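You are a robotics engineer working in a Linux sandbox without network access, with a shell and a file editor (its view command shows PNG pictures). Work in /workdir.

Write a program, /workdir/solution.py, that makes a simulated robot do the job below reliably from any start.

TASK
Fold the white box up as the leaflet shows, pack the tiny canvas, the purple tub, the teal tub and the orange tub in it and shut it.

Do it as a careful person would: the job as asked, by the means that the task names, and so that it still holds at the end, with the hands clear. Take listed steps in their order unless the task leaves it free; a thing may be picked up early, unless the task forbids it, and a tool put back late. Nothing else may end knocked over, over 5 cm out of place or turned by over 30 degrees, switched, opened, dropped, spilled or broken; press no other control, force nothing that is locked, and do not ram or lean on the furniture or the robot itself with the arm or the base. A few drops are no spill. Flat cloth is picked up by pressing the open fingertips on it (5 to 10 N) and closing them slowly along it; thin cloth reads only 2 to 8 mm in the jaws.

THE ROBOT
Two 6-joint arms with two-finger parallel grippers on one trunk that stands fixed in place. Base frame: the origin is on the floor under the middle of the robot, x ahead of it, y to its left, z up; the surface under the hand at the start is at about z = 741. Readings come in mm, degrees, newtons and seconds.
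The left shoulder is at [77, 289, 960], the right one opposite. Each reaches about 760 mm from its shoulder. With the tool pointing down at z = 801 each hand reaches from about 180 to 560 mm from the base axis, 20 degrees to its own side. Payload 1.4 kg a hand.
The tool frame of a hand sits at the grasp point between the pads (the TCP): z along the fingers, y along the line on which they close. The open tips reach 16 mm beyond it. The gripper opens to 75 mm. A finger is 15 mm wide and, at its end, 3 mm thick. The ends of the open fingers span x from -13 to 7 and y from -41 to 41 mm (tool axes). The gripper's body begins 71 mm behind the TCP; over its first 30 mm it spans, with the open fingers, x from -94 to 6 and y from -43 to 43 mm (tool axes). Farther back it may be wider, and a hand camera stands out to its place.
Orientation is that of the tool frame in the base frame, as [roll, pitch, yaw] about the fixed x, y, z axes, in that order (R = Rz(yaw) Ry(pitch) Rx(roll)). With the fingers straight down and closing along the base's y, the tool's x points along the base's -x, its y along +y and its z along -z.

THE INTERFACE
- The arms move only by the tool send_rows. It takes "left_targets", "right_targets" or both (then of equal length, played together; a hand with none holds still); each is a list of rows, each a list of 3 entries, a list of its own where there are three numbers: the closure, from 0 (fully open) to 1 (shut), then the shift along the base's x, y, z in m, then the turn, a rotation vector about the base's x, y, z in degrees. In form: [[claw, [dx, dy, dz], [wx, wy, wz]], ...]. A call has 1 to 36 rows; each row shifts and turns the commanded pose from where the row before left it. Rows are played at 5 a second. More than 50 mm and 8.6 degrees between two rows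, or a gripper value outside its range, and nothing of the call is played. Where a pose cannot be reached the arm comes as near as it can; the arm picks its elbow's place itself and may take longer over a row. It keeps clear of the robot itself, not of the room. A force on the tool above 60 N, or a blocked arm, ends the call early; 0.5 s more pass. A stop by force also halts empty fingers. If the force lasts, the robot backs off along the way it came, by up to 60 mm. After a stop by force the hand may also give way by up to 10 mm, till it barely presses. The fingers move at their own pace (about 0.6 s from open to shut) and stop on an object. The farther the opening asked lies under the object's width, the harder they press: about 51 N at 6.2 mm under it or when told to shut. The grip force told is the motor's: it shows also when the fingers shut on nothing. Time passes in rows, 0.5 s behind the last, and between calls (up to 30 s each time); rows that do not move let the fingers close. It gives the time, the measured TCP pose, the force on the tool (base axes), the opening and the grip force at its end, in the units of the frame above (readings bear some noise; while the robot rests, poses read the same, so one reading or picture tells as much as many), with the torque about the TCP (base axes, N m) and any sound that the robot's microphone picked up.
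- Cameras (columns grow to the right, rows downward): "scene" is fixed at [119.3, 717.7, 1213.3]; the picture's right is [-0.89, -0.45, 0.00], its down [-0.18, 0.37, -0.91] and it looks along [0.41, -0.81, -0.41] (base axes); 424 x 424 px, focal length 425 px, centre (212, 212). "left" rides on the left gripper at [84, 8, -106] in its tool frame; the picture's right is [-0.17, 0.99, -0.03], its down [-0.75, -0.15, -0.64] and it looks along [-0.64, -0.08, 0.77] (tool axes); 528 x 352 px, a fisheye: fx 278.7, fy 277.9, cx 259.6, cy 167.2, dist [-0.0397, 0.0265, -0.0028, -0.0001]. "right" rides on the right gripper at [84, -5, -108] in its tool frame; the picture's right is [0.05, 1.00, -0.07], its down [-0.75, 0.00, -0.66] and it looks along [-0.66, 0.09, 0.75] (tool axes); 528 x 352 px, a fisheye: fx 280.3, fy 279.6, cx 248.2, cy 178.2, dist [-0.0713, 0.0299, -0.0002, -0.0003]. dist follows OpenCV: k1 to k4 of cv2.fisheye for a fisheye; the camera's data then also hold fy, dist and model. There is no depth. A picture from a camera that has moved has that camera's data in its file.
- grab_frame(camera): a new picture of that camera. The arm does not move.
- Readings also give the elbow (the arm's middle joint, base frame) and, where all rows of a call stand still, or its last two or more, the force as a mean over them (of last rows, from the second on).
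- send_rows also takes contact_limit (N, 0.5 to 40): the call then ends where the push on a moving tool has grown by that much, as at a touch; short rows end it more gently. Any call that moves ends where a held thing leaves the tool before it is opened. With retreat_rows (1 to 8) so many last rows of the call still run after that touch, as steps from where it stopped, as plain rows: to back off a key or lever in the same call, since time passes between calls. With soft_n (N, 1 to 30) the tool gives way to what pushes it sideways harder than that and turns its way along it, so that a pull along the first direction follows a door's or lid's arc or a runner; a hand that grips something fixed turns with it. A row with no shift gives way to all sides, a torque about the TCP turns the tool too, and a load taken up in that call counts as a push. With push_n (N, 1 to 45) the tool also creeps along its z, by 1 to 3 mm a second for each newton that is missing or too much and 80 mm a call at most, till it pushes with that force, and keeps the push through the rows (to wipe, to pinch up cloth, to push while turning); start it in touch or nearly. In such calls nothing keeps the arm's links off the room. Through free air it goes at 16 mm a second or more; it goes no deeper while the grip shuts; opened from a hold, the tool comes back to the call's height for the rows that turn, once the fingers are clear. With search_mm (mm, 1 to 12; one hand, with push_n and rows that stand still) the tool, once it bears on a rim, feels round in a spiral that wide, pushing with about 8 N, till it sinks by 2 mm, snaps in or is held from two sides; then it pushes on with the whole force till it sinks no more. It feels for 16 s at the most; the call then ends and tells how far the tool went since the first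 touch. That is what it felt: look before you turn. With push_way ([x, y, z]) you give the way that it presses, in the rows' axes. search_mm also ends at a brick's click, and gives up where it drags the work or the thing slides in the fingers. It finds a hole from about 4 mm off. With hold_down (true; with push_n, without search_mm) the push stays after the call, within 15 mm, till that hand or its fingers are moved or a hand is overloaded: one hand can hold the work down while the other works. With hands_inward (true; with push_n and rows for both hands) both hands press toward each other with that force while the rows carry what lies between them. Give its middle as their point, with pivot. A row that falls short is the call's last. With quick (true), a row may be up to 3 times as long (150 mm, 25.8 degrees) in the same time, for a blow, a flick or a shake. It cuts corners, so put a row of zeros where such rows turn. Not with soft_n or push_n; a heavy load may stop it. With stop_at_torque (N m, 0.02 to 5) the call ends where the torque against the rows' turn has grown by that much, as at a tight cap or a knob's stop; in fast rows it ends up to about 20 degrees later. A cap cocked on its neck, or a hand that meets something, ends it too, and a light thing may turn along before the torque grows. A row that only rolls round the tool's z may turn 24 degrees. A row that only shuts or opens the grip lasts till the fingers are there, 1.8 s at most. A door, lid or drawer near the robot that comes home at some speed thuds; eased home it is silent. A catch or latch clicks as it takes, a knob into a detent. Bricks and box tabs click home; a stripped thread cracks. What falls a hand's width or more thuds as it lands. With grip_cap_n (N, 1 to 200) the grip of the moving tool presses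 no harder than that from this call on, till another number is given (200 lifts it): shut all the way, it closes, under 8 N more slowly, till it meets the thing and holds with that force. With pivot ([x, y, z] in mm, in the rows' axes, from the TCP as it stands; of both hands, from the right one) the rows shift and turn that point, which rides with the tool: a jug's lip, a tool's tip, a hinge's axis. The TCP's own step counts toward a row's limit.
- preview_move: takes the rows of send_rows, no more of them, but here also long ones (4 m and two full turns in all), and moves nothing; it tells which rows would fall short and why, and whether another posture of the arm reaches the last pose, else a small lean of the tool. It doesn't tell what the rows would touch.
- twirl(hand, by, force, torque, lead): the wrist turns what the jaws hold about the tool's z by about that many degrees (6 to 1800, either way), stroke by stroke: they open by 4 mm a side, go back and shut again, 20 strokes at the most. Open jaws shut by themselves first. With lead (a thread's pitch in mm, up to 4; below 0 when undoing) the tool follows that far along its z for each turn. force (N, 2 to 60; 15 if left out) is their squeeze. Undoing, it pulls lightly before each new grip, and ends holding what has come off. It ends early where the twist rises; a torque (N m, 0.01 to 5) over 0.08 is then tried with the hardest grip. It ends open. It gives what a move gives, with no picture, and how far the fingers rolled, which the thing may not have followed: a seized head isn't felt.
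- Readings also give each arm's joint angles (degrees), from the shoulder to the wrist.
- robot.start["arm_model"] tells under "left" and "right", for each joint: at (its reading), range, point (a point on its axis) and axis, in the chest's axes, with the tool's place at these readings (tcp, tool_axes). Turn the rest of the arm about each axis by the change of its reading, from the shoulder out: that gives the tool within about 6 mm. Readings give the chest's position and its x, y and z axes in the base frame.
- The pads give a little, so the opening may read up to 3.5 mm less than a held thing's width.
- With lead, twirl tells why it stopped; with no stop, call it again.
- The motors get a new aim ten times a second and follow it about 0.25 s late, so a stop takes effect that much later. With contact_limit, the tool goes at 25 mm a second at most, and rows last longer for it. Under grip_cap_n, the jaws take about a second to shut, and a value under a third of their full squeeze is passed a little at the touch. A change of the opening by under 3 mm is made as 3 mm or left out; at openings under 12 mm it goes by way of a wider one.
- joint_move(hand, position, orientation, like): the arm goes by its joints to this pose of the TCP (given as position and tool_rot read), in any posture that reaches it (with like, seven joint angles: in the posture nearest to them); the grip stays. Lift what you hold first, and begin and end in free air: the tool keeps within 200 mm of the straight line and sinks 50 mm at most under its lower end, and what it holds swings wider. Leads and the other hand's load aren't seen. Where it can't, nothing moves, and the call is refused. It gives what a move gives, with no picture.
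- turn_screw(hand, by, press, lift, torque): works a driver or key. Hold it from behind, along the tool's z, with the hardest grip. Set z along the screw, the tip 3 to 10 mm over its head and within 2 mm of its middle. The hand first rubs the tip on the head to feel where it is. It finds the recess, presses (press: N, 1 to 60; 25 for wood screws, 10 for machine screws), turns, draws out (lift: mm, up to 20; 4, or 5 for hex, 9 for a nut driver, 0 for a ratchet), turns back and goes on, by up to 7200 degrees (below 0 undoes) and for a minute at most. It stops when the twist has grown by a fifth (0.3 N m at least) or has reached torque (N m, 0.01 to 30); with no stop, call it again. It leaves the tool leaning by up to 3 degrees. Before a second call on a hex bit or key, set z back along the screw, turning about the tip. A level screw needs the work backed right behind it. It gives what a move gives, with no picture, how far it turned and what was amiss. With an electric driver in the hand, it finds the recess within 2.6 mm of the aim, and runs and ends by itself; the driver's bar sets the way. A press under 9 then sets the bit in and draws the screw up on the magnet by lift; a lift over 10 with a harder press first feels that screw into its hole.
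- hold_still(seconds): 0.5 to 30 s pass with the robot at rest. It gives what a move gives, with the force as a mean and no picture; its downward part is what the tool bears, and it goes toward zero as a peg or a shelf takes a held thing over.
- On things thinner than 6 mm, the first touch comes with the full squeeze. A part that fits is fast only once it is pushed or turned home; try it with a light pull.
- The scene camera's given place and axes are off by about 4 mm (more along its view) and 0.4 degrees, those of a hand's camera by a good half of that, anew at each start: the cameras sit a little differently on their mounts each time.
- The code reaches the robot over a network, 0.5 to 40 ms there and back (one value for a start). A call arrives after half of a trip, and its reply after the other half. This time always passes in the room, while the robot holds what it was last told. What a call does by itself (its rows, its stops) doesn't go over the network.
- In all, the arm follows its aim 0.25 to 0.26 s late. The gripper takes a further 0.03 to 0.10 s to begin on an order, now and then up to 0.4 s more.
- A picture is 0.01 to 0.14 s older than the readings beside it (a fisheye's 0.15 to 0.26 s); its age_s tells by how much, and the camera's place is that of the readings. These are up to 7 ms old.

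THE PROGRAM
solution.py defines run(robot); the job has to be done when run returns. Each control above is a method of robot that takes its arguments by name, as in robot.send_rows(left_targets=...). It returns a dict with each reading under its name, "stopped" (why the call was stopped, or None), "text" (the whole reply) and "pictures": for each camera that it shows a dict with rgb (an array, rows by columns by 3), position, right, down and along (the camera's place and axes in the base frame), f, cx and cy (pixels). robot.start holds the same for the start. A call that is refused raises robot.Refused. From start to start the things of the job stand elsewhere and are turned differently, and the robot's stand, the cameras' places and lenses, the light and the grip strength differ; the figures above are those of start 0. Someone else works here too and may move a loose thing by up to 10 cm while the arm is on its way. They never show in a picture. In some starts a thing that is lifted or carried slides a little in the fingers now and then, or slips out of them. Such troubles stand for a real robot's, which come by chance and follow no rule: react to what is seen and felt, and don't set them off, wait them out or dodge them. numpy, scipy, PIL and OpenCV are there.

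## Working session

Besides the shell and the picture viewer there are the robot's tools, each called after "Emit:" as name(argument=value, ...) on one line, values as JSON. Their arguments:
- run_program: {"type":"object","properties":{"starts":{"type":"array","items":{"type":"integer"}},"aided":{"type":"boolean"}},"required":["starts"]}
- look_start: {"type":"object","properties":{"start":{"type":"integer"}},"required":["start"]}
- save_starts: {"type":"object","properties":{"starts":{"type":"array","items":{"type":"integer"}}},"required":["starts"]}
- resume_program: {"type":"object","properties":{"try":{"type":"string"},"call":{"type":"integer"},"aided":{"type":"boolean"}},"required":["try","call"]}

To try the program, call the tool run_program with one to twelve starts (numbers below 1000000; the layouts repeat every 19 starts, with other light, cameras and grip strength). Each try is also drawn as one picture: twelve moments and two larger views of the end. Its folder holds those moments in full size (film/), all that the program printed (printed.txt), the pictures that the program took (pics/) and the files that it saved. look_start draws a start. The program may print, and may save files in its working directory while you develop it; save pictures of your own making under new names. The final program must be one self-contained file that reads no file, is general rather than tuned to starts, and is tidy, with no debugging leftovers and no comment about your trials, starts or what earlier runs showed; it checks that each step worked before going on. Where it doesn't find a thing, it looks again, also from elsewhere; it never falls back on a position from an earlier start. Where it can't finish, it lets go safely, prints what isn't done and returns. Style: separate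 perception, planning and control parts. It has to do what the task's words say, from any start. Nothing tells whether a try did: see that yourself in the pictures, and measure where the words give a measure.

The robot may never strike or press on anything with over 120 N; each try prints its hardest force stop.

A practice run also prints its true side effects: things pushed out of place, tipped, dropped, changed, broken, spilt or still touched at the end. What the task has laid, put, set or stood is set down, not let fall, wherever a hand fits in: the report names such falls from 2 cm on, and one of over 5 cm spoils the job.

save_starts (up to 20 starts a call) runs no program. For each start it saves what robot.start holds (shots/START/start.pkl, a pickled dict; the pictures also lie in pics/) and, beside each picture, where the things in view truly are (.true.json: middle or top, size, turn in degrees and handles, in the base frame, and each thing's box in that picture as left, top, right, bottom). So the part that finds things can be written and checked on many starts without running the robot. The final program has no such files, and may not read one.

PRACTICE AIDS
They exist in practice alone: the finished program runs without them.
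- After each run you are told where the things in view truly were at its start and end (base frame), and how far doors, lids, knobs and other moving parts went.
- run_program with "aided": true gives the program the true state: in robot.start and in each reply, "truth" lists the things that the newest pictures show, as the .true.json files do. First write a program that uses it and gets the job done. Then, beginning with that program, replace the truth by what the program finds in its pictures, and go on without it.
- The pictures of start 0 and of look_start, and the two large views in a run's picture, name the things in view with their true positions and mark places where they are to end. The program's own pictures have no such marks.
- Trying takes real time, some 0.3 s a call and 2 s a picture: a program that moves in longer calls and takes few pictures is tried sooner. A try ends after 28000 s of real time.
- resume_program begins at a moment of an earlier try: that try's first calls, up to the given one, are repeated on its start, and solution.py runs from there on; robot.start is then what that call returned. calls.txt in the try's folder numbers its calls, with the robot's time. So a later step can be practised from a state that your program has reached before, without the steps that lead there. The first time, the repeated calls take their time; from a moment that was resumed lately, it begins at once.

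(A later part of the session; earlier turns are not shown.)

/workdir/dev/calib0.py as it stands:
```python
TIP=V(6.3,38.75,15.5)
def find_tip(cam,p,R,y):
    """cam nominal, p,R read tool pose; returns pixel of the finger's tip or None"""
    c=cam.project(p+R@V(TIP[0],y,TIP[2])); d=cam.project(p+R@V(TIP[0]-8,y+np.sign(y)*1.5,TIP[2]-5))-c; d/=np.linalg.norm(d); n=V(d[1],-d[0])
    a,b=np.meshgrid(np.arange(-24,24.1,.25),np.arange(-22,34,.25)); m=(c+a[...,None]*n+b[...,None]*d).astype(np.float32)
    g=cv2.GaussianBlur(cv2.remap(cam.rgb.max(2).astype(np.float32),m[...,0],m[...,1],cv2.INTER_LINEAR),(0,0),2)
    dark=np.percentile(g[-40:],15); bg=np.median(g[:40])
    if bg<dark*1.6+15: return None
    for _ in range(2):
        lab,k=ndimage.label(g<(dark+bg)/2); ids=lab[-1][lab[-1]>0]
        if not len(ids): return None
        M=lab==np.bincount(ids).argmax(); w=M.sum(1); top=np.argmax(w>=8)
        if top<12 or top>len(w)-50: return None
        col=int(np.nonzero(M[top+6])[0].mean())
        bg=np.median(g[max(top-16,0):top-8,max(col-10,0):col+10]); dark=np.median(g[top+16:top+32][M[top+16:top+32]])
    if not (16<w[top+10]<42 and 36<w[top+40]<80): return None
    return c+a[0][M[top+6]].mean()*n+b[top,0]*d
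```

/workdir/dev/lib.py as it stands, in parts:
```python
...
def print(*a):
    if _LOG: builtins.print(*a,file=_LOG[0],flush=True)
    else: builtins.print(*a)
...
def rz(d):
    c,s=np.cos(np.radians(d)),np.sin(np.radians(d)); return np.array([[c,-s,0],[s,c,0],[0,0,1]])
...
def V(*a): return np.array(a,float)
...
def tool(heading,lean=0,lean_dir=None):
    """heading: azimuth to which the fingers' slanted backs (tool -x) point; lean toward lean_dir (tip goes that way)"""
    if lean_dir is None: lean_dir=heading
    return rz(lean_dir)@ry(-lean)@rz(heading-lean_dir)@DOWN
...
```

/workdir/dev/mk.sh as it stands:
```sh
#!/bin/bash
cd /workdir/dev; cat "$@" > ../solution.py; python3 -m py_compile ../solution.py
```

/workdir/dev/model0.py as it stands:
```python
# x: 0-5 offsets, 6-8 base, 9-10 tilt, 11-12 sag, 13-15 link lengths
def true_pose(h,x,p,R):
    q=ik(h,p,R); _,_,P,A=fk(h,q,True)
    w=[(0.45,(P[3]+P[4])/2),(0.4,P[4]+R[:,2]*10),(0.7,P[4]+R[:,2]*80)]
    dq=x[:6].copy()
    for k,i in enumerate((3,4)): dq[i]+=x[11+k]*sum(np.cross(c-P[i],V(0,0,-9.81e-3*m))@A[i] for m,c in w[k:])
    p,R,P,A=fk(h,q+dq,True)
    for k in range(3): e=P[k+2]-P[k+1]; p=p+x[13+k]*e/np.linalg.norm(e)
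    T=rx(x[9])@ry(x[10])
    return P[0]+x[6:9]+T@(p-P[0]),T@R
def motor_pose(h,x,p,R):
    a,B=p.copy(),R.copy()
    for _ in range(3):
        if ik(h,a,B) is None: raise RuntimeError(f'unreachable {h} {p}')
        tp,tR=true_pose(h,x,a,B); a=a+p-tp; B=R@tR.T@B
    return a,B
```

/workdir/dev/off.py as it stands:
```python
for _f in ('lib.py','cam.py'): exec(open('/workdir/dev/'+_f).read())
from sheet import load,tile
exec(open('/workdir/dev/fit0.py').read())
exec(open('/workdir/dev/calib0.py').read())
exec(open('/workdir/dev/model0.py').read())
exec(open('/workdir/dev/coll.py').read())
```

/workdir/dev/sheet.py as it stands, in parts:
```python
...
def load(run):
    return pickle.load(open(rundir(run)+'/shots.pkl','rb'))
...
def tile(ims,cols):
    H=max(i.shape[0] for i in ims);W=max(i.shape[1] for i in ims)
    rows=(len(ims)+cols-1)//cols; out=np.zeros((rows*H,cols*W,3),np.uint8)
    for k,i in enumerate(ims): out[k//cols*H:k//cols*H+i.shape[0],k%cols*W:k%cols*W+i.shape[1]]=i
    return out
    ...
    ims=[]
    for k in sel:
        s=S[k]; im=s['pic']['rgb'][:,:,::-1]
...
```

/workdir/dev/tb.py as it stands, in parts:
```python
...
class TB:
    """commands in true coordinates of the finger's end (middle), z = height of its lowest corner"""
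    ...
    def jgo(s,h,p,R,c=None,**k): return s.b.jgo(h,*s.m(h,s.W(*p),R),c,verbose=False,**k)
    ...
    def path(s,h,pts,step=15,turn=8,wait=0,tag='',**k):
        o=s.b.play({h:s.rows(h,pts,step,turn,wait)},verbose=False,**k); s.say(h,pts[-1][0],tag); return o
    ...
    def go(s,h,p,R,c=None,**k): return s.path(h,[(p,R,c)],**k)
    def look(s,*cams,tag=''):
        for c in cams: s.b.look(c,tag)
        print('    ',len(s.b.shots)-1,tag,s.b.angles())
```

```bash
cd /workdir/dev; sed -i 's/    for k in sel:/    for k in [k for k in sel if k<len(S)]:/' sheet.py; python3 - <<'EOF'
from off import *
S=load(11); ims=[]
for k in (0,2,3,4,5,6):
    im=S[k]['pic']['rgb'][::-1,::-1,::-1][130:260,140:400]; ims.append(cv2.resize((255*(im/255.)**.7).astype(np.uint8),None,fx=3,fy=3,interpolation=cv2.INTER_CUBIC))
cv2.imwrite('../v/s.png',tile(ims,2))
for s in S: print(s['o']['left_grip_force'],s['o']['left_torque'])
EOF
```

```text
0.1 [-0.03, -0.03, 0.0]
0.1 [-0.03, -0.03, 0.0]
3.7 [-0.03, 0.05, 0.06]
0.0 [0.01, -0.09, 0.0]
0.2 [0.01, -0.09, 0.04]
0.0 [0.0, -0.03, 0.02]
0.0 [0.05, -0.02, -0.02]
```

View /workdir/v/s.png

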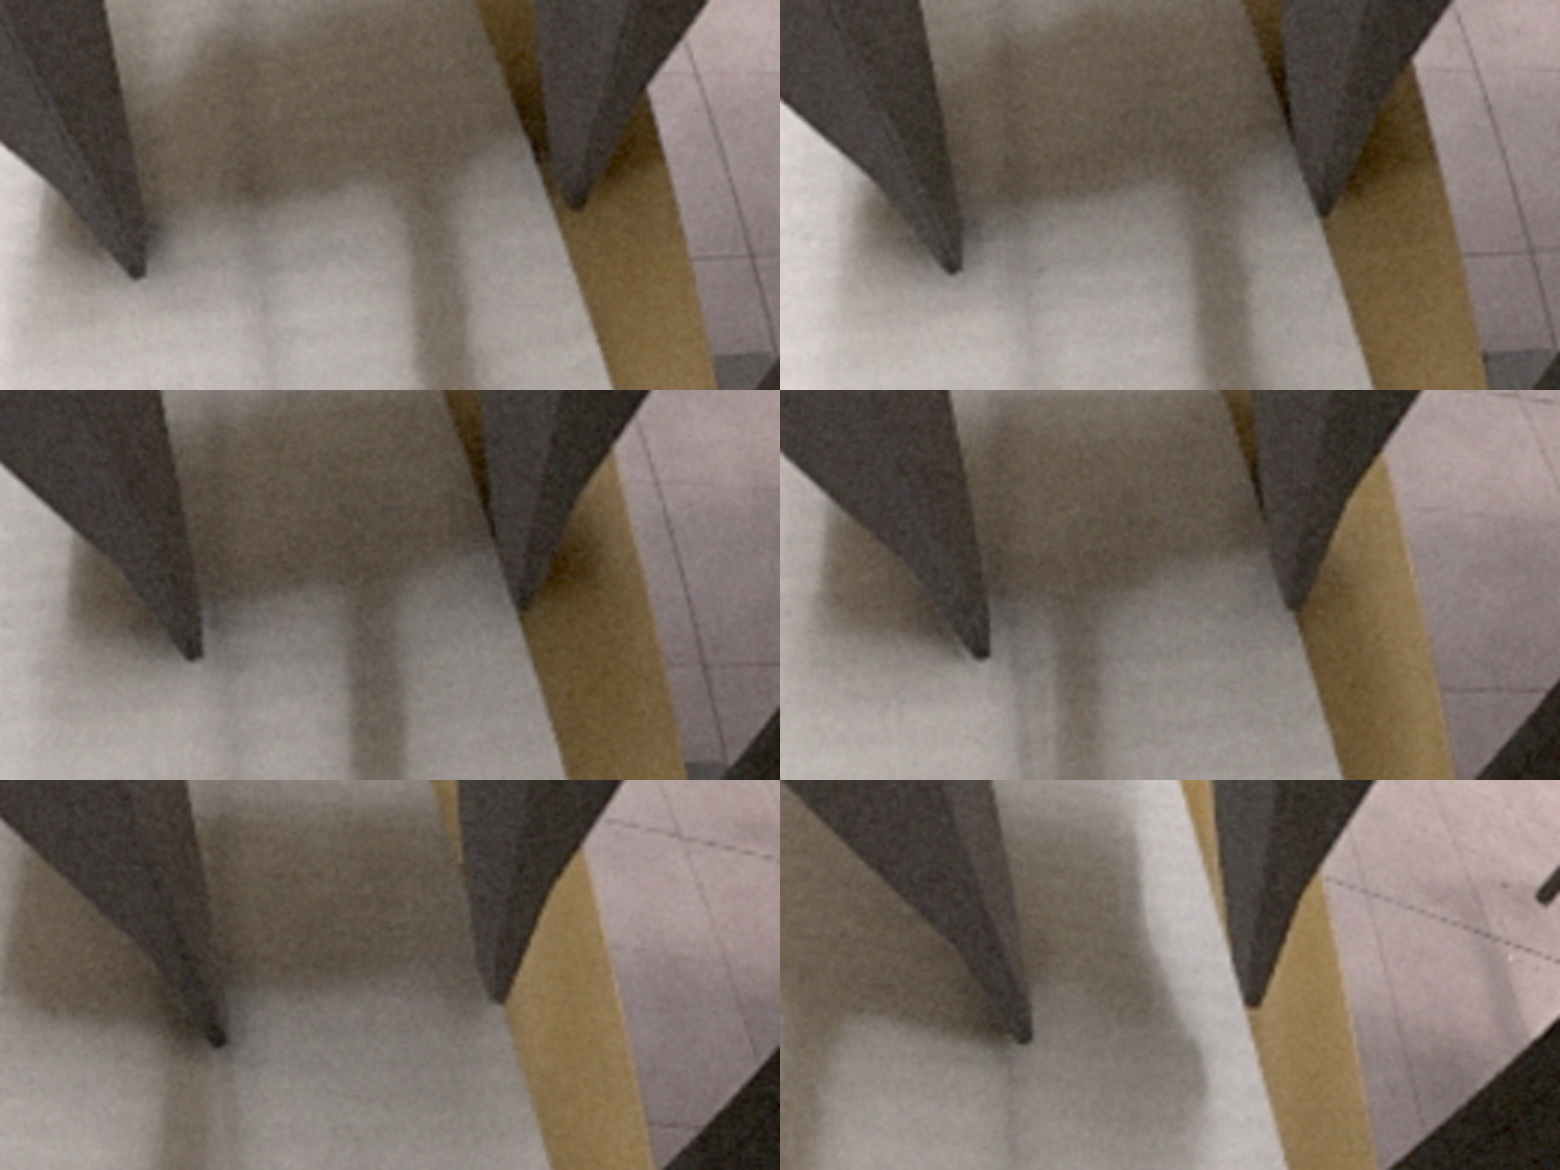

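```bash
cd /workdir/dev; cat > e3.py <<'EOF'
def main(b):
    t=TB(b,0); t.c=V(418.7,14.1,741); t.Rb=rz(-178.41); L='left'
    RH=tool(91.6,25)
    t.jgo(L,(0,-200,40),tool(1.6,10,-88.4),0); t.jgo('right',(0,10,30),RH,0)
    for z in (5,-4): t.go('right',(0,10,z),RH,wait=2)
    for lean,dc in ((8,0.27),(18,0.27),(30,0.3),(8,0.4),(18,0.4)):
        R=tool(1.6,lean,-88.4); t.fy[L]=37.5; print('==',lean,dc); t.look(L)
        e=((V(*b.truth['inner wall']['centre'])-t.c)@t.Rb)[1]-24; y=e-4
        t.go(L,(0,y,8),R,0,wait=1); t.go(L,(0,y,-2.5),R,step=4,wait=1)
        dz=-37.5*dc*np.sin(np.radians(lean))
        t.go(L,(0,y,-1.5+dz),R,dc,wait=1)
        t.look(L,tag=f'{lean} {dc}')
        t.go(L,(0,y,2+dz),R,step=1); t.look(L)
        t.go(L,(0,y,8+dz),R,step=2); t.look(L)
        t.go(L,(0,y+2,20+dz),R,step=3); t.look(L)
        t.go(L,(0,y-20,20+dz),R,step=5); t.look(L)
        t.path(L,[((0,y-20,40),R,0),((0,e+10,40),R,0),((0,e+10,0),R,0),((0,e+10,0),R,0),((0,e+10,20),R,0)])
EOF
./mk.sh lib.py model0.py tb.py e3.py; python3 dry.py
```

```text
calls 74 []
```

Emit:
run_program(starts=[0], aided=true)

```text
start 0: the program ran to its end; ended at 69 s after 74 calls; force stops 0; side effects: kit box is still touched; picture: runs/012_start0/film.png
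truly, at the start (base frame, mm): white box middle [419.0, 14.0, 742.0], turned -178.0 degrees; tiny canvas middle [610.0, 36.0, 750.0], turned 74.0 degrees; white box inside top [419.0, 13.0, 743.0], turned -178.0 degrees; purple tub middle [638.0, -117.0, 756.0], turned -65.0 degrees; teal tub middle [730.0, 181.0, 756.0], turned -159.0 degrees; orange tub middle [679.0, -1.0, 756.0], turned 34.0 degrees; white box right back ear middle [310.0, -94.0, 742.0], turned to 0.0 degrees (shut 90.0, open 0.0); white box right lid wing middle [322.0, -200.0, 742.0], turned to 0.0 degrees (shut 90.0, open 0.0); white box back wall middle [422.0, -92.0, 742.0], turned to -0.0 degrees (shut 90.0, open 0.0); white box right side middle [307.0, 11.0, 742.0], turned to -0.0 degrees (shut 90.0, open 0.0); white box right front ear middle [304.0, 117.0, 742.0], turned to -0.0 degrees (shut 90.0, open 0.0); white box lid middle [424.0, -194.0, 742.0], turned to 0.0 degrees (shut 90.0, open 0.0); white box front wall middle [416.0, 120.0, 742.0], turned to -0.0 degrees (shut 90.0, open 0.0); white box wall top middle [415.0, 148.0, 742.0], turned to -0.0 degrees (shut 90.0, open 0.0); white box inner wall middle [414.0, 176.0, 742.0], turned to -0.0 degrees (shut 90.0, open 0.0); white box left back ear middle [533.0, -88.0, 742.0], turned to 0.0 degrees (shut 90.0, open 0.0)
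truly, at the end (base frame, mm): white box middle [419.0, 14.0, 742.0], turned -178.0 degrees; tiny canvas middle [610.0, 36.0, 750.0], turned 74.0 degrees; white box inside top [419.0, 13.0, 743.0], turned -178.0 degrees; purple tub middle [638.0, -117.0, 756.0], turned -65.0 degrees; teal tub middle [730.0, 181.0, 756.0], turned -159.0 degrees; orange tub middle [679.0, -1.0, 756.0], turned 34.0 degrees; white box wall top middle [415.0, 148.0, 742.0], turned to -0.1 degrees (shut 90.0, open 0.0); white box inner wall middle [414.0, 176.0, 742.0], turned to 0.0 degrees (shut 90.0, open 0.0); white box front wall middle [416.0, 120.0, 742.0], turned to 0.0 degrees (shut 90.0, open 0.0); white box back wall middle [422.0, -92.0, 742.0], turned to 0.0 degrees (shut 90.0, open 0.0); white box left side middle [531.0, 17.0, 742.0], turned to 0.0 degrees (shut 90.0, open 0.0); white box right side middle [307.0, 11.0, 742.0], turned to 0.0 degrees (shut 90.0, open 0.0); white box right front ear middle [304.0, 117.0, 742.0], turned to 0.0 degrees (shut 90.0, open 0.0); white box left front ear middle [527.0, 124.0, 742.0], turned to 0.0 degrees (shut 90.0, open 0.0); white box left back ear middle [533.0, -88.0, 742.0], turned to 0.0 degrees (shut 90.0, open 0.0); white box right back ear middle [310.0, -94.0, 742.0], turned to 0.0 degrees (shut 90.0, open 0.0)
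truly, parts that move: white box right back ear turns from 90 (shut) to 0 (open) degrees: 0 at the start, 0 to 0 on the way, 0 at the end; white box right lid wing turns from 90 (shut) to 0 (open) degrees: 0 at the start, 0 to 0 on the way, 0 at the end; white box back wall turns from 90 (shut) to 0 (open) degrees: -0 at the start, -0 to -0 on the way, 0 at the end; white box right side turns from 90 (shut) to 0 (open) degrees: -0 at the start, -0 to -0 on the way, 0 at the end; white box right front ear turns from 90 (shut) to 0 (open) degrees: -0 at the start, -0 to -0 on the way, 0 at the end; white box lid turns from 90 (shut) to 0 (open) degrees: 0 at the start, 0 to 0 on the way, 0 at the end; white box front wall turns from 90 (shut) to 0 (open) degrees: -0 at the start, -0 to 5.2 on the way, 0 at the end; white box wall top turns from 90 (shut) to 0 (open) degrees: -0 at the start, -0.1 to 4 on the way, -0.1 at the end
```

```bash
cd /workdir/dev; ./lg
```

```text
#3 t=6.3 r cmd [0 10 5] at [-0.8 9.9 6.1] F [1 0.8 0.9] gap 74.9
#4 t=7.4 r cmd [0 10 -4] at [-0.7 9.7 0.5] F [1.1 2.2 8.9] gap 74.9
== 8 0.27 |0 box [419 14 742] -178.0 0 
#6 t=9.0 l cmd [0 -190 8] at [1.1 -189.4 7.1] F [-1.6 0.7 -0.1] gap 74.9
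#7 t=10.3 l cmd [0 -190 -2.5] at [0.9 -188.6 0.6] F [-0.1 -0.1 5.5] gap 74.9
#8 t=11.4 l cmd [0 -190 -2.9] at [0.8 -194.4 -0.4] F [0.8 -1.6 3.3] gap 55.0 |1 8 0.27 box [419 14 742] -178.0 0 
#10 t=12.8 l cmd [0 -190 0.6] at [0.2 -194.5 0.5] F [-1.1 0.1 -1] gap 55.0 |2 box [419 14 742] -178.0 0 
#12 t=14.2 l cmd [0 -190 6.6] at [0.4 -194.7 5.3] F [-0.3 -0.5 -0.8] gap 55.0 |3 box [419 14 742] -178.0 0 fw=2 wt=1
#14 t=15.8 l cmd [0 -188 18.6] at [-1.3 -189.8 18.2] F [-0.1 -1.3 -0.6] gap 55.0 |4 box [419 14 742] -178.0 0 iw=1 wt=1
#16 t=17.4 l cmd [0 -210 18.6] at [-0.7 -212 18.5] F [-0.6 0.7 -0.6] gap 55.0 |5 box [419 14 742] -178.0 0 iw=1 wt=1
#18 t=20.1 l cmd [0 -176 20] at [0.9 -175.7 19.1] F [-0.2 0.1 -0.8] gap 74.9
== 18 0.27 |6 box [419 14 742] -178.0 0 
#20 t=21.3 l cmd [0 -190 8] at [0.6 -190.8 7.5] F [-2.8 -0 -0.9] gap 74.9
#21 t=22.7 l cmd [0 -190 -2.5] at [-0.2 -190.5 0.5] F [0.7 -1.2 4.4] gap 74.9
#22 t=23.6 l cmd [0 -190 -4.6] at [0.2 -192.7 -0.9] F [-0.3 -2 5.7] gap 55.0 |7 18 0.27 box [419 14 742] -178.0 0 
#24 t=25.0 l cmd [0 -190 -1.1] at [-0.3 -192.6 -0.3] F [-1.7 -1.8 2.8] gap 55.0 |8 box [419 14 742] -178.0 0 
#26 t=26.3 l cmd [0 -190 4.9] at [-1.2 -191.6 3.4] F [-0.8 0.5 -1.2] gap 55.0 |9 box [419 14 742] -178.0 0 
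#28 t=27.9 l cmd [0 -188 16.9] at [-0.2 -190.4 15.5] F [-0.6 -0.9 0.2] gap 55.0 |10 box [419 14 742] -178.0 0 
#30 t=29.5 l cmd [0 -210 16.9] at [-0 -211.3 15.7] F [2 -0.1 0.3] gap 55.0 |11 box [419 14 742] -178.0 0 
#32 t=32.3 l cmd [0 -176 20] at [0.5 -176.6 17.9] F [-1 0.7 -1.1] gap 74.9
== 30 0.3 |12 box [419 14 742] -178.0 0 
#34 t=33.4 l cmd [0 -190 8] at [0.5 -189.4 7.9] F [2.8 0.6 0.9] gap 74.9
#35 t=34.8 l cmd [0 -190 -2.5] at [0.3 -189.2 0.4] F [1.9 0.2 5.5] gap 74.6
#36 t=35.7 l cmd [0 -190 -7.1] at [0.7 -191.2 -3.5] F [1.3 -1.9 7.4] gap 52.5 |13 30 0.3 box [419 14 742] -178.0 0 
#38 t=37.1 l cmd [0 -190 -3.6] at [0.5 -191.3 -2.9] F [0.9 -0.2 3.7] gap 52.8 |14 box [419 14 742] -178.0 0 
#40 t=38.5 l cmd [0 -190 2.4] at [0.9 -191.4 0.5] F [-0.7 -0.9 -1.6] gap 52.8 |15 box [419 14 742] -178.0 0 
#42 t=40.0 l cmd [0 -188 14.4] at [-0.1 -188.6 11.8] F [0.4 -0.3 -0.9] gap 52.8 |16 box [419 14 742] -178.0 0 
#44 t=41.6 l cmd [0 -210 14.4] at [0.4 -209.9 13.5] F [-2.6 -0.3 -0.2] gap 52.8 |17 box [419 14 742] -178.0 0 
#46 t=44.4 l cmd [0 -176 20] at [0.3 -176.2 18.7] F [-1.4 0.5 -0.7] gap 74.6
== 8 0.4 |18 box [419 14 742] -178.0 0 
#48 t=45.8 l cmd [0 -190 8] at [-0.3 -189.7 8.9] F [2.9 -0.2 1.2] gap 74.6
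#49 t=47.1 l cmd [0 -190 -2.5] at [-0 -189.7 0.5] F [-2.3 0.5 6.3] gap 74.6
#50 t=48.0 l cmd [0 -190 -3.6] at [0.2 -198.6 -1.1] F [-1.8 -2.1 6.5] gap 44.8 |19 8 0.4 box [419 14 742] -178.0 0 
#52 t=49.4 l cmd [0 -190 -0.1] at [-0.1 -198.7 -0.6] F [-2.7 -2.6 1] gap 44.8 |20 box [419 14 742] -178.0 0 
#54 t=50.8 l cmd [0 -190 5.9] at [-0.2 -198.3 4] F [-0.5 -4.1 -0.7] gap 45.1 |21 box [419 14 742] -178.0 0 fw=2
#56 t=52.4 l cmd [0 -188 17.9] at [-0.1 -196.8 16.6] F [-1 -3.5 0.1] gap 44.8 |22 box [419 14 742] -178.0 0 fw=5 iw=4 wt=4
#58 t=53.9 l cmd [0 -210 17.9] at [1.2 -211 17.2] F [-1.1 -0.1 -1] gap 44.5 |23 box [419 14 742] -178.0 0 iw=1 wt=1
#60 t=56.7 l cmd [0 -176 20] at [-0.3 -177.7 19] F [-0.9 0.7 -0.1] gap 74.6
== 18 0.4 |24 box [419 14 742] -178.0 0 
#62 t=58.0 l cmd [0 -190 8] at [1.9 -191.7 7.2] F [1.3 -0.7 -0.7] gap 74.6
#63 t=59.3 l cmd [0 -190 -2.5] at [0 -191.9 0.2] F [-0.1 -0.8 6] gap 74.6
#64 t=60.3 l cmd [0 -190 -6.1] at [0.7 -197.4 -2.4] F [1.1 -4.5 9] gap 44.8 |25 18 0.4 box [419 14 742] -178.0 0 
#66 t=61.6 l cmd [0 -190 -2.6] at [0.5 -197.3 -1.9] F [-1.5 -3.2 3.9] gap 44.8 |26 box [419 14 742] -178.0 0 
#68 t=63.0 l cmd [0 -190 3.4] at [0 -191.6 1.9] F [-3.8 0.6 -1] gap 44.5 |27 box [419 14 742] -178.0 0 
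#70 t=64.6 l cmd [0 -188 15.4] at [0.8 -189.7 13.3] F [0.7 -0.1 -1.5] gap 44.5 |28 box [419 14 742] -178.0 0 
#72 t=66.2 l cmd [0 -210 15.4] at [1.2 -211.3 13.9] F [-0.7 1 -0.5] gap 44.5 |29 box [419 14 742] -178.0 0 
#74 t=69.0 l cmd [0 -176 20] at [0.6 -177.7 16.5] F [0.5 0.8 -0.4] gap 74.6
```

```bash
cd /workdir; ls; ls dev; cat dev/lib.py
```

```text
__pycache__
dev
pics
runs
shots
solution.py
start0
v
CAL.pkl
cal.pkl
calib0.py
cam.py
coll.py
dry.py
e1.py
e2.py
e3.py
e4.py
e5.py
fit0.py
kin.py
lg
lib.py
mk.sh
model0.py
off.py
sheet.py
t1.py
t2.py
t3.py
t4.py
t5.py
t6.py
tb.py
import numpy as np, os, time, pickle, cv2
from scipy.spatial.transform import Rotation as Rot
np.set_printoptions(precision=1,suppress=True,linewidth=220)
import builtins
_LOG=[]
def print(*a):
    if _LOG: builtins.print(*a,file=_LOG[0],flush=True)
    else: builtins.print(*a)
HANDS=('left','right')
SIGN={'left':1.0,'right':-1.0}
DOWN=np.diag([-1.,1,-1])
def rx(d):
    c,s=np.cos(np.radians(d)),np.sin(np.radians(d)); return np.array([[1,0,0],[0,c,-s],[0,s,c]])
def ry(d):
    c,s=np.cos(np.radians(d)),np.sin(np.radians(d)); return np.array([[c,0,s],[0,1,0],[-s,0,c]])
def rz(d):
    c,s=np.cos(np.radians(d)),np.sin(np.radians(d)); return np.array([[c,-s,0],[s,c,0],[0,0,1]])
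def rv(v): return Rot.from_rotvec(v,degrees=True).as_matrix()
def logr(R): return Rot.from_matrix(R).as_rotvec(degrees=True)
def V(*a): return np.array(a,float)
LIM=np.array([[-148,173],[-88,118],[2,175],[-88,88],[2,178],[-118,118]],float)
CHEST_Z=959.9
WT=V(44,0,166.3)
L1=264.0; L2=np.hypot(245,60); A2=np.degrees(np.arctan2(60,245))
def fk(h,q,full=False):
    s=SIGN[h]; R=rz(-s*q[0]); p0=V(60,300*s,CHEST_Z); p1=p0+R@V(20,0,0); ay=R[:,1]
    R=R@ry(q[1]); p2=p1+R@V(0,0,L1)
    R=R@ry(q[2]-90); p3=p2+R@V(245,0,60)
    R=R@ry(q[3]-90); p4=p3+R@V(0,0,-74); a4=s*R[:,0]
    R=R@rx(s*(q[4]-90)); a5=s*R[:,2]
    R=R@rz(s*q[5])@DOWN
    p=p4+R@WT
    if full: return p,R,np.array([p0,p1,p2,p3,p4,p4]),np.array([V(0,0,-s),ay,ay,ay,a4,a5])
    return p,R
def ik(h,p,R):
    s=SIGN[h]; W=p-R@WT-V(60,300*s,CHEST_Z)
    az=np.degrees(np.arctan2(W[1],W[0])); M=rz(-az)@R@DOWN
    b=np.degrees(np.arcsin(np.clip(-M[1,2],-1,1))); phi=np.degrees(np.arctan2(M[0,2],M[2,2])); c=np.degrees(np.arctan2(M[1,0],M[1,1]))
    r=np.hypot(W[0],W[1])-20+74*np.sin(np.radians(phi)); z=W[2]+74*np.cos(np.radians(phi))
    ce=(r*r+z*z-L1*L1-L2*L2)/(2*L1*L2)
    if abs(ce)>1: return None
    e=np.arccos(ce); q2=np.degrees(np.arctan2(r,z)-np.arctan2(L2*np.sin(e),L1+L2*np.cos(e))); q3=np.degrees(e)+A2
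    return V(-s*az,q2,q3,phi-q2-q3+180,90+s*b,s*c)
def margin(q):
    if q is None: return -99
    lo=LIM[:,0].copy(); lo[2]=A2+8
    return float(np.min(np.minimum(q-lo,LIM[:,1]-q)))
def tool(heading,lean=0,lean_dir=None):
    """heading: azimuth to which the fingers' slanted backs (tool -x) point; lean toward lean_dir (tip goes that way)"""
    if lean_dir is None: lean_dir=heading
    return rz(lean_dir)@ry(-lean)@rz(heading-lean_dir)@DOWN
def qread(o,h): return np.array(o[h+'_joint angles'])[[0,1,3,4,5,6]]
class Bot:
    def __init__(s,robot):
        s.r=robot; s.o=robot.start; s.truth={}; s.shots=[]; s.n=0
        s.P={h:s.pos(h) for h in HANDS}; s.R={h:s.rot(h) for h in HANDS}
        s.C={h:float(np.clip(1-s.o[h+'_finger_gap']/75,0,1)) for h in HANDS}
        s.note(s.o)
    def note(s,o):
        for t in o.get('truth') or []: s.truth[t['name'].replace('white box ','')]=t
    def pos(s,h): return np.array(s.o[h+'_position'],float)
    def rot(s,h): return Rot.from_euler('xyz',s.o[h+'_tool_rot'],degrees=True).as_matrix()
    def force(s,h): return np.array(s.o.get(h+'_mean force',s.o[h+'_contact_force']))
    def play(s,paths,verbose=True,**kw):
        n=max(len(p) for p in paths.values())
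        paths={h:list(p)+[p[-1]]*(n-len(p)) for h,p in paths.items()}
        for h,p in paths.items():
            for P,R,C in p:
                q=ik(h,P,R)
                if margin(q)<0.5: raise RuntimeError(f'unreachable {h} {P} {q}')
        for i in range(0,n,36):
            a={}
            for h,p in paths.items():
                rows=[]
                for P,R,C in p[i:i+36]:
                    rows.append([float(C),[float(x) for x in (P-s.P[h])/1000],[float(x) for x in logr(R@s.R[h].T)]])
                    s.P[h],s.R[h],s.C[h]=P,R,C
                a[h+'_targets']=rows
            s.o=s.r.send_rows(**a,**kw); s.n+=1
            extra=[l for l in s.o['text'].split('\n') if not l.startswith(('left_','right_','chest','t:')) and 'joints allow' not in l]
            if verbose or extra:
                for h in paths:
                    print(f"#{s.n} t={s.o['t']} {h} cmd",s.P[h],'err',s.pos(h)-s.P[h],logr(s.rot(h)@s.R[h].T),'F',s.force(h),'gap',s.o[h+'_finger_gap'],extra if extra else '')
            if 'out of reach' in s.o['text']: raise RuntimeError('short')
            if s.o['stopped']:
                for h in paths: s.P[h],s.R[h]=s.pos(h),s.rot(h)
                break
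        return s.o
    def line(s,h,p=None,R=None,c=None,step=25,turn=8,start=None):
        P0,R0,C0=start or (s.P[h],s.R[h],s.C[h])
        p=P0 if p is None else np.array(p,float); R=R0 if R is None else R; c=C0 if c is None else c
        w=logr(R@R0.T); n=int(max(np.linalg.norm(p-P0)/step,np.linalg.norm(w)/turn))+1
        return [(P0+(p-P0)*k/n,rv(w*k/n)@R0,c) for k in range(1,n+1)]
    def jline(s,h,p,R,c=None):
        c=s.C[h] if c is None else c
        q0=ik(h,s.P[h],s.R[h]); q1=ik(h,np.array(p,float),R)
        if margin(q1)<0.5: raise RuntimeError(f'unreachable {h} {p} {q1}')
        for n in range(1,100):
            ps=[fk(h,q0+(q1-q0)*k/n) for k in range(n+1)]
            if all(np.linalg.norm(a[0]-b[0])<40 and np.linalg.norm(logr(a[1]@b[1].T))<8.3 for a,b in zip(ps,ps[1:])): break
        return [(P,R,c) for P,R in ps[1:]]
    def go(s,h,p=None,R=None,c=None,step=25,turn=8,wait=0,**kw):
        l=s.line(h,p,R,c,step,turn)
        return s.play({h:l+[l[-1]]*wait},**kw)
    def jgo(s,h,p,R,c=None,wait=0,**kw):
        l=s.jline(h,p,R,c)
        return s.play({h:l+[l[-1]]*wait},**kw)
    def look(s,cam,tag=''):
        o=s.r.grab_frame(camera=cam); s.n+=1; s.note(o); p=o['pictures'][cam]
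        s.shots.append(dict(cam=cam,pic=p,tag=tag,n=s.n,o={k:v for k,v in s.o.items() if k not in('pictures','text')},truth=dict(s.truth),cmd={h:(s.P[h],s.R[h],s.C[h]) for h in HANDS}))
        return p
    def angles(s):
        b=s.truth.get('white box')
        return (f"box {b['centre']} {b['yaw']} {b['tilt']} " if b else '')+' '.join(f"{''.join(w[0] for w in n.split()) if ' ' in n else n}={t['now']:.0f}" for n,t in sorted(s.truth.items()) if 'now' in t and abs(t['now'])>0.5)
    def save(s): pickle.dump(s.shots,open('shots.pkl','wb'))
def run(robot):
    _LOG.append(open('log.txt','w'))
    b=Bot(robot)
    try: main(b)
    except RuntimeError as e: print('ERR',e)
    finally: b.save()
```

```bash
cd /workdir/dev; cat cam.py model0.py tb.py e3.py coll.py
```

```text
class Cam:
    def __init__(s,pic):
        s.rgb=pic['rgb']; s.p=np.array(pic['position'],float)
        u,_,vt=np.linalg.svd(np.c_[pic['right'],pic['down'],pic['along']]); s.R=u@vt
        s.f=V(pic['f'],pic.get('fy',pic['f'])); s.c=V(pic['cx'],pic['cy']); s.k=pic.get('dist')
    def lens(s,X):
        if s.k is None: return X[...,:2]/np.maximum(X[...,2:],1e-6)*s.f+s.c
        r=np.maximum(np.hypot(X[...,0],X[...,1]),1e-9); t=np.arctan2(r,X[...,2]); t2=t*t; k=s.k
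        return X[...,:2]*(t*(1+t2*(k[0]+t2*(k[1]+t2*(k[2]+t2*k[3]))))/r)[...,None]*s.f+s.c
    def project(s,P): return s.lens((np.asarray(P,float)-s.p)@s.R)
    def rays(s,uv):
        x=(np.asarray(uv,float)-s.c)/s.f
        if s.k is None: d=np.concatenate([x,np.ones(x.shape[:-1]+(1,))],-1); d/=np.linalg.norm(d,axis=-1,keepdims=True)
        else:
            td=np.maximum(np.linalg.norm(x,axis=-1),1e-9); t=td.copy(); k=s.k
            for _ in range(8):
                t2=t*t; t=t-(t*(1+t2*(k[0]+t2*(k[1]+t2*(k[2]+t2*k[3]))))-td)/(1+t2*(3*k[0]+t2*(5*k[1]+t2*(7*k[2]+9*t2*k[3]))))
            d=np.concatenate([x*(np.sin(t)/td)[...,None],np.cos(t)[...,None]],-1)
        return d@s.R.T
    def on_plane(s,uv,z):
        d=s.rays(uv); return s.p+d*((z-s.p[2])/d[...,2])[...,None]
# x: 0-5 offsets, 6-8 base, 9-10 tilt, 11-12 sag, 13-15 link lengths
def true_pose(h,x,p,R):
    q=ik(h,p,R); _,_,P,A=fk(h,q,True)
    w=[(0.45,(P[3]+P[4])/2),(0.4,P[4]+R[:,2]*10),(0.7,P[4]+R[:,2]*80)]
    dq=x[:6].copy()
    for k,i in enumerate((3,4)): dq[i]+=x[11+k]*sum(np.cross(c-P[i],V(0,0,-9.81e-3*m))@A[i] for m,c in w[k:])
    p,R,P,A=fk(h,q+dq,True)
    for k in range(3): e=P[k+2]-P[k+1]; p=p+x[13+k]*e/np.linalg.norm(e)
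    T=rx(x[9])@ry(x[10])
    return P[0]+x[6:9]+T@(p-P[0]),T@R
def motor_pose(h,x,p,R):
    a,B=p.copy(),R.copy()
    for _ in range(3):
        if ik(h,a,B) is None: raise RuntimeError(f'unreachable {h} {p}')
        tp,tR=true_pose(h,x,a,B); a=a+p-tp; B=R@tR.T@B
    return a,B
END=[V(x,y,16) for x in (-6,6.5) for y in (-2.5,2.5)]
class TB:
    """commands in true coordinates of the finger's end (middle), z = height of its lowest corner"""
    def __init__(s,b,start):
        s.b=b; C=pickle.load(open('/workdir/dev/CAL.pkl','rb')); s.cal={h:C[start,h] for h in HANDS}; s.frame(); s.fy={h:0 for h in HANDS}
    def frame(s):
        t=s.b.truth['white box']; s.c=V(*t['centre'])-V(0,0,1); s.yaw=t['yaw']; s.Rb=rz(s.yaw)
    def W(s,x,y,z): return s.c+s.Rb@V(x,y,z)
    def off(s,R,h):
        y=s.fy[h]; o=R@V(0,y,16); E=END if y==0 else [V(x,y+np.sign(y)*k,16) for x in (-6,6.5) for k in (0,2.5)]
        o[2]=min((R@e)[2] for e in E); return o
    def m(s,h,p,R): return motor_pose(h,s.cal[h]['x'],np.array(p,float)-s.off(R,h),R)
    def tip(s,h):
        p,R=true_pose(h,s.cal[h]['x'],s.b.pos(h),s.b.rot(h)); return (p+s.off(R,h)-s.c)@s.Rb
    def jgo(s,h,p,R,c=None,**k): return s.b.jgo(h,*s.m(h,s.W(*p),R),c,verbose=False,**k)
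    def rows(s,h,pts,step=15,turn=8,wait=0):
        l=[];st=None
        for p,R,c in pts:
            l+=s.b.line(h,*s.m(h,s.W(*p),R),c,step,turn,start=st); st=l[-1]
        return l+[l[-1]]*wait
    def path(s,h,pts,step=15,turn=8,wait=0,tag='',**k):
        o=s.b.play({h:s.rows(h,pts,step,turn,wait)},verbose=False,**k); s.say(h,pts[-1][0],tag); return o
    def both(s,L,R,step=15,turn=8,wait=0,tag='',**k):
        o=s.b.play({'left':s.rows('left',L,step,turn,wait),'right':s.rows('right',R,step,turn,wait)},verbose=False,**k); s.say('left',L[-1][0],tag); s.say('right',R[-1][0],tag); return o
    def say(s,h,p,tag=''):
        print(f"#{s.b.n} t={s.b.o['t']} {tag} {h[0]} cmd",V(*p),'at',s.tip(h),'F',s.b.force(h)@s.Rb,'gap',s.b.o[h+'_finger_gap'])
    def go(s,h,p,R,c=None,**k): return s.path(h,[(p,R,c)],**k)
    def look(s,*cams,tag=''):
        for c in cams: s.b.look(c,tag)
        print('    ',len(s.b.shots)-1,tag,s.b.angles())
def main(b):
    t=TB(b,0); t.c=V(418.7,14.1,741); t.Rb=rz(-178.41); L='left'
    RH=tool(91.6,25)
    t.jgo(L,(0,-200,40),tool(1.6,10,-88.4),0); t.jgo('right',(0,10,30),RH,0)
    for z in (5,-4): t.go('right',(0,10,z),RH,wait=2)
    for lean,dc in ((8,0.27),(18,0.27),(30,0.3),(8,0.4),(18,0.4)):
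        R=tool(1.6,lean,-88.4); t.fy[L]=37.5; print('==',lean,dc); t.look(L)
        e=((V(*b.truth['inner wall']['centre'])-t.c)@t.Rb)[1]-24; y=e-4
        t.go(L,(0,y,8),R,0,wait=1); t.go(L,(0,y,-2.5),R,step=4,wait=1)
        dz=-37.5*dc*np.sin(np.radians(lean))
        t.go(L,(0,y,-1.5+dz),R,dc,wait=1)
        t.look(L,tag=f'{lean} {dc}')
        t.go(L,(0,y,2+dz),R,step=1); t.look(L)
        t.go(L,(0,y,8+dz),R,step=2); t.look(L)
        t.go(L,(0,y+2,20+dz),R,step=3); t.look(L)
        t.go(L,(0,y-20,20+dz),R,step=5); t.look(L)
        t.path(L,[((0,y-20,40),R,0),((0,e+10,40),R,0),((0,e+10,0),R,0),((0,e+10,0),R,0),((0,e+10,20),R,0)])
CAPS=[(0,[0,1.5,13,0,12,-62,7]),(0,[-12,3,0,-45,12,-45,7]),(0,[0,20,-68,-90,20,-68,12]),(2,[-20,22,-88,-70,22,-88,24]),(2,[-20,-22,-88,-70,-22,-88,24]),(2,[-44,0,-100,-44,0,-170,36]),(2,[-10,0,-132,88,0,-113,13]),(3,[24,0,-6,0,0,-6,28]),(4,[72,0,-6,71,0,26,30]),(4,[50,0,40,0,0,74,36]),(5,[5,0,0,-200,0,50,44])]
def capsules(h,p,R,c):
    q=ik(h,p,R); _,_,P,A=fk(h,q,True); g=37.5*(1-c); s=SIGN[h]
    u=(P[3]-P[4])/74; f=(P[3]-P[2])/L2
    F=[np.c_[R,p+R[:,1]*g],np.c_[R*[1,-1,1],p-R[:,1]*g],np.c_[R,p],np.c_[s*A[4],np.cross(-R[:,2],s*A[4]),-R[:,2],P[4]],np.c_[s*A[4],A[3],u,P[4]],np.c_[f,A[3],np.cross(f,A[3]),P[3]]]
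    return np.array([np.r_[F[k]@np.r_[x[:3],1],F[k]@np.r_[x[3:6],1],x[6]] for k,x in CAPS+[(1,x) for k,x in CAPS if k==0]])
def segd(a0,a1,b0,b1):
    d1=a1-a0;d2=b1-b0;r=a0-b0; a=(d1*d1).sum(-1)+1e-9;e=(d2*d2).sum(-1)+1e-9;f=(d2*r).sum(-1);c=(d1*r).sum(-1);b=(d1*d2).sum(-1)
    s=np.clip((b*f-c*e)/(a*e-b*b+1e-9),0,1); t=np.clip((b*s+f)/e,0,1); s=np.clip((b*t-c)/a,0,1)
    return np.linalg.norm(r+d1*s[...,None]-d2*t[...,None],axis=-1)
def arm_gap(a,b,which=False):
    d=segd(a[:,None,:3],a[:,None,3:6],b[None,:,:3],b[None,:,3:6])-a[:,None,6]-b[None,:,6]
    return (d.min(),np.unravel_index(d.argmin(),d.shape)) if which else d.min()
def body_gap(a,B=(160,785,860)):
    P=a[:,None,:3]+(a[:,None,3:6]-a[:,None,:3])*np.linspace(0,1,5)[:,None]
    return (np.hypot(np.maximum(P[...,0]-B[0],0),np.maximum(np.maximum(B[1]-P[...,2],P[...,2]-B[2]),0))-a[:,None,6]).min()
```

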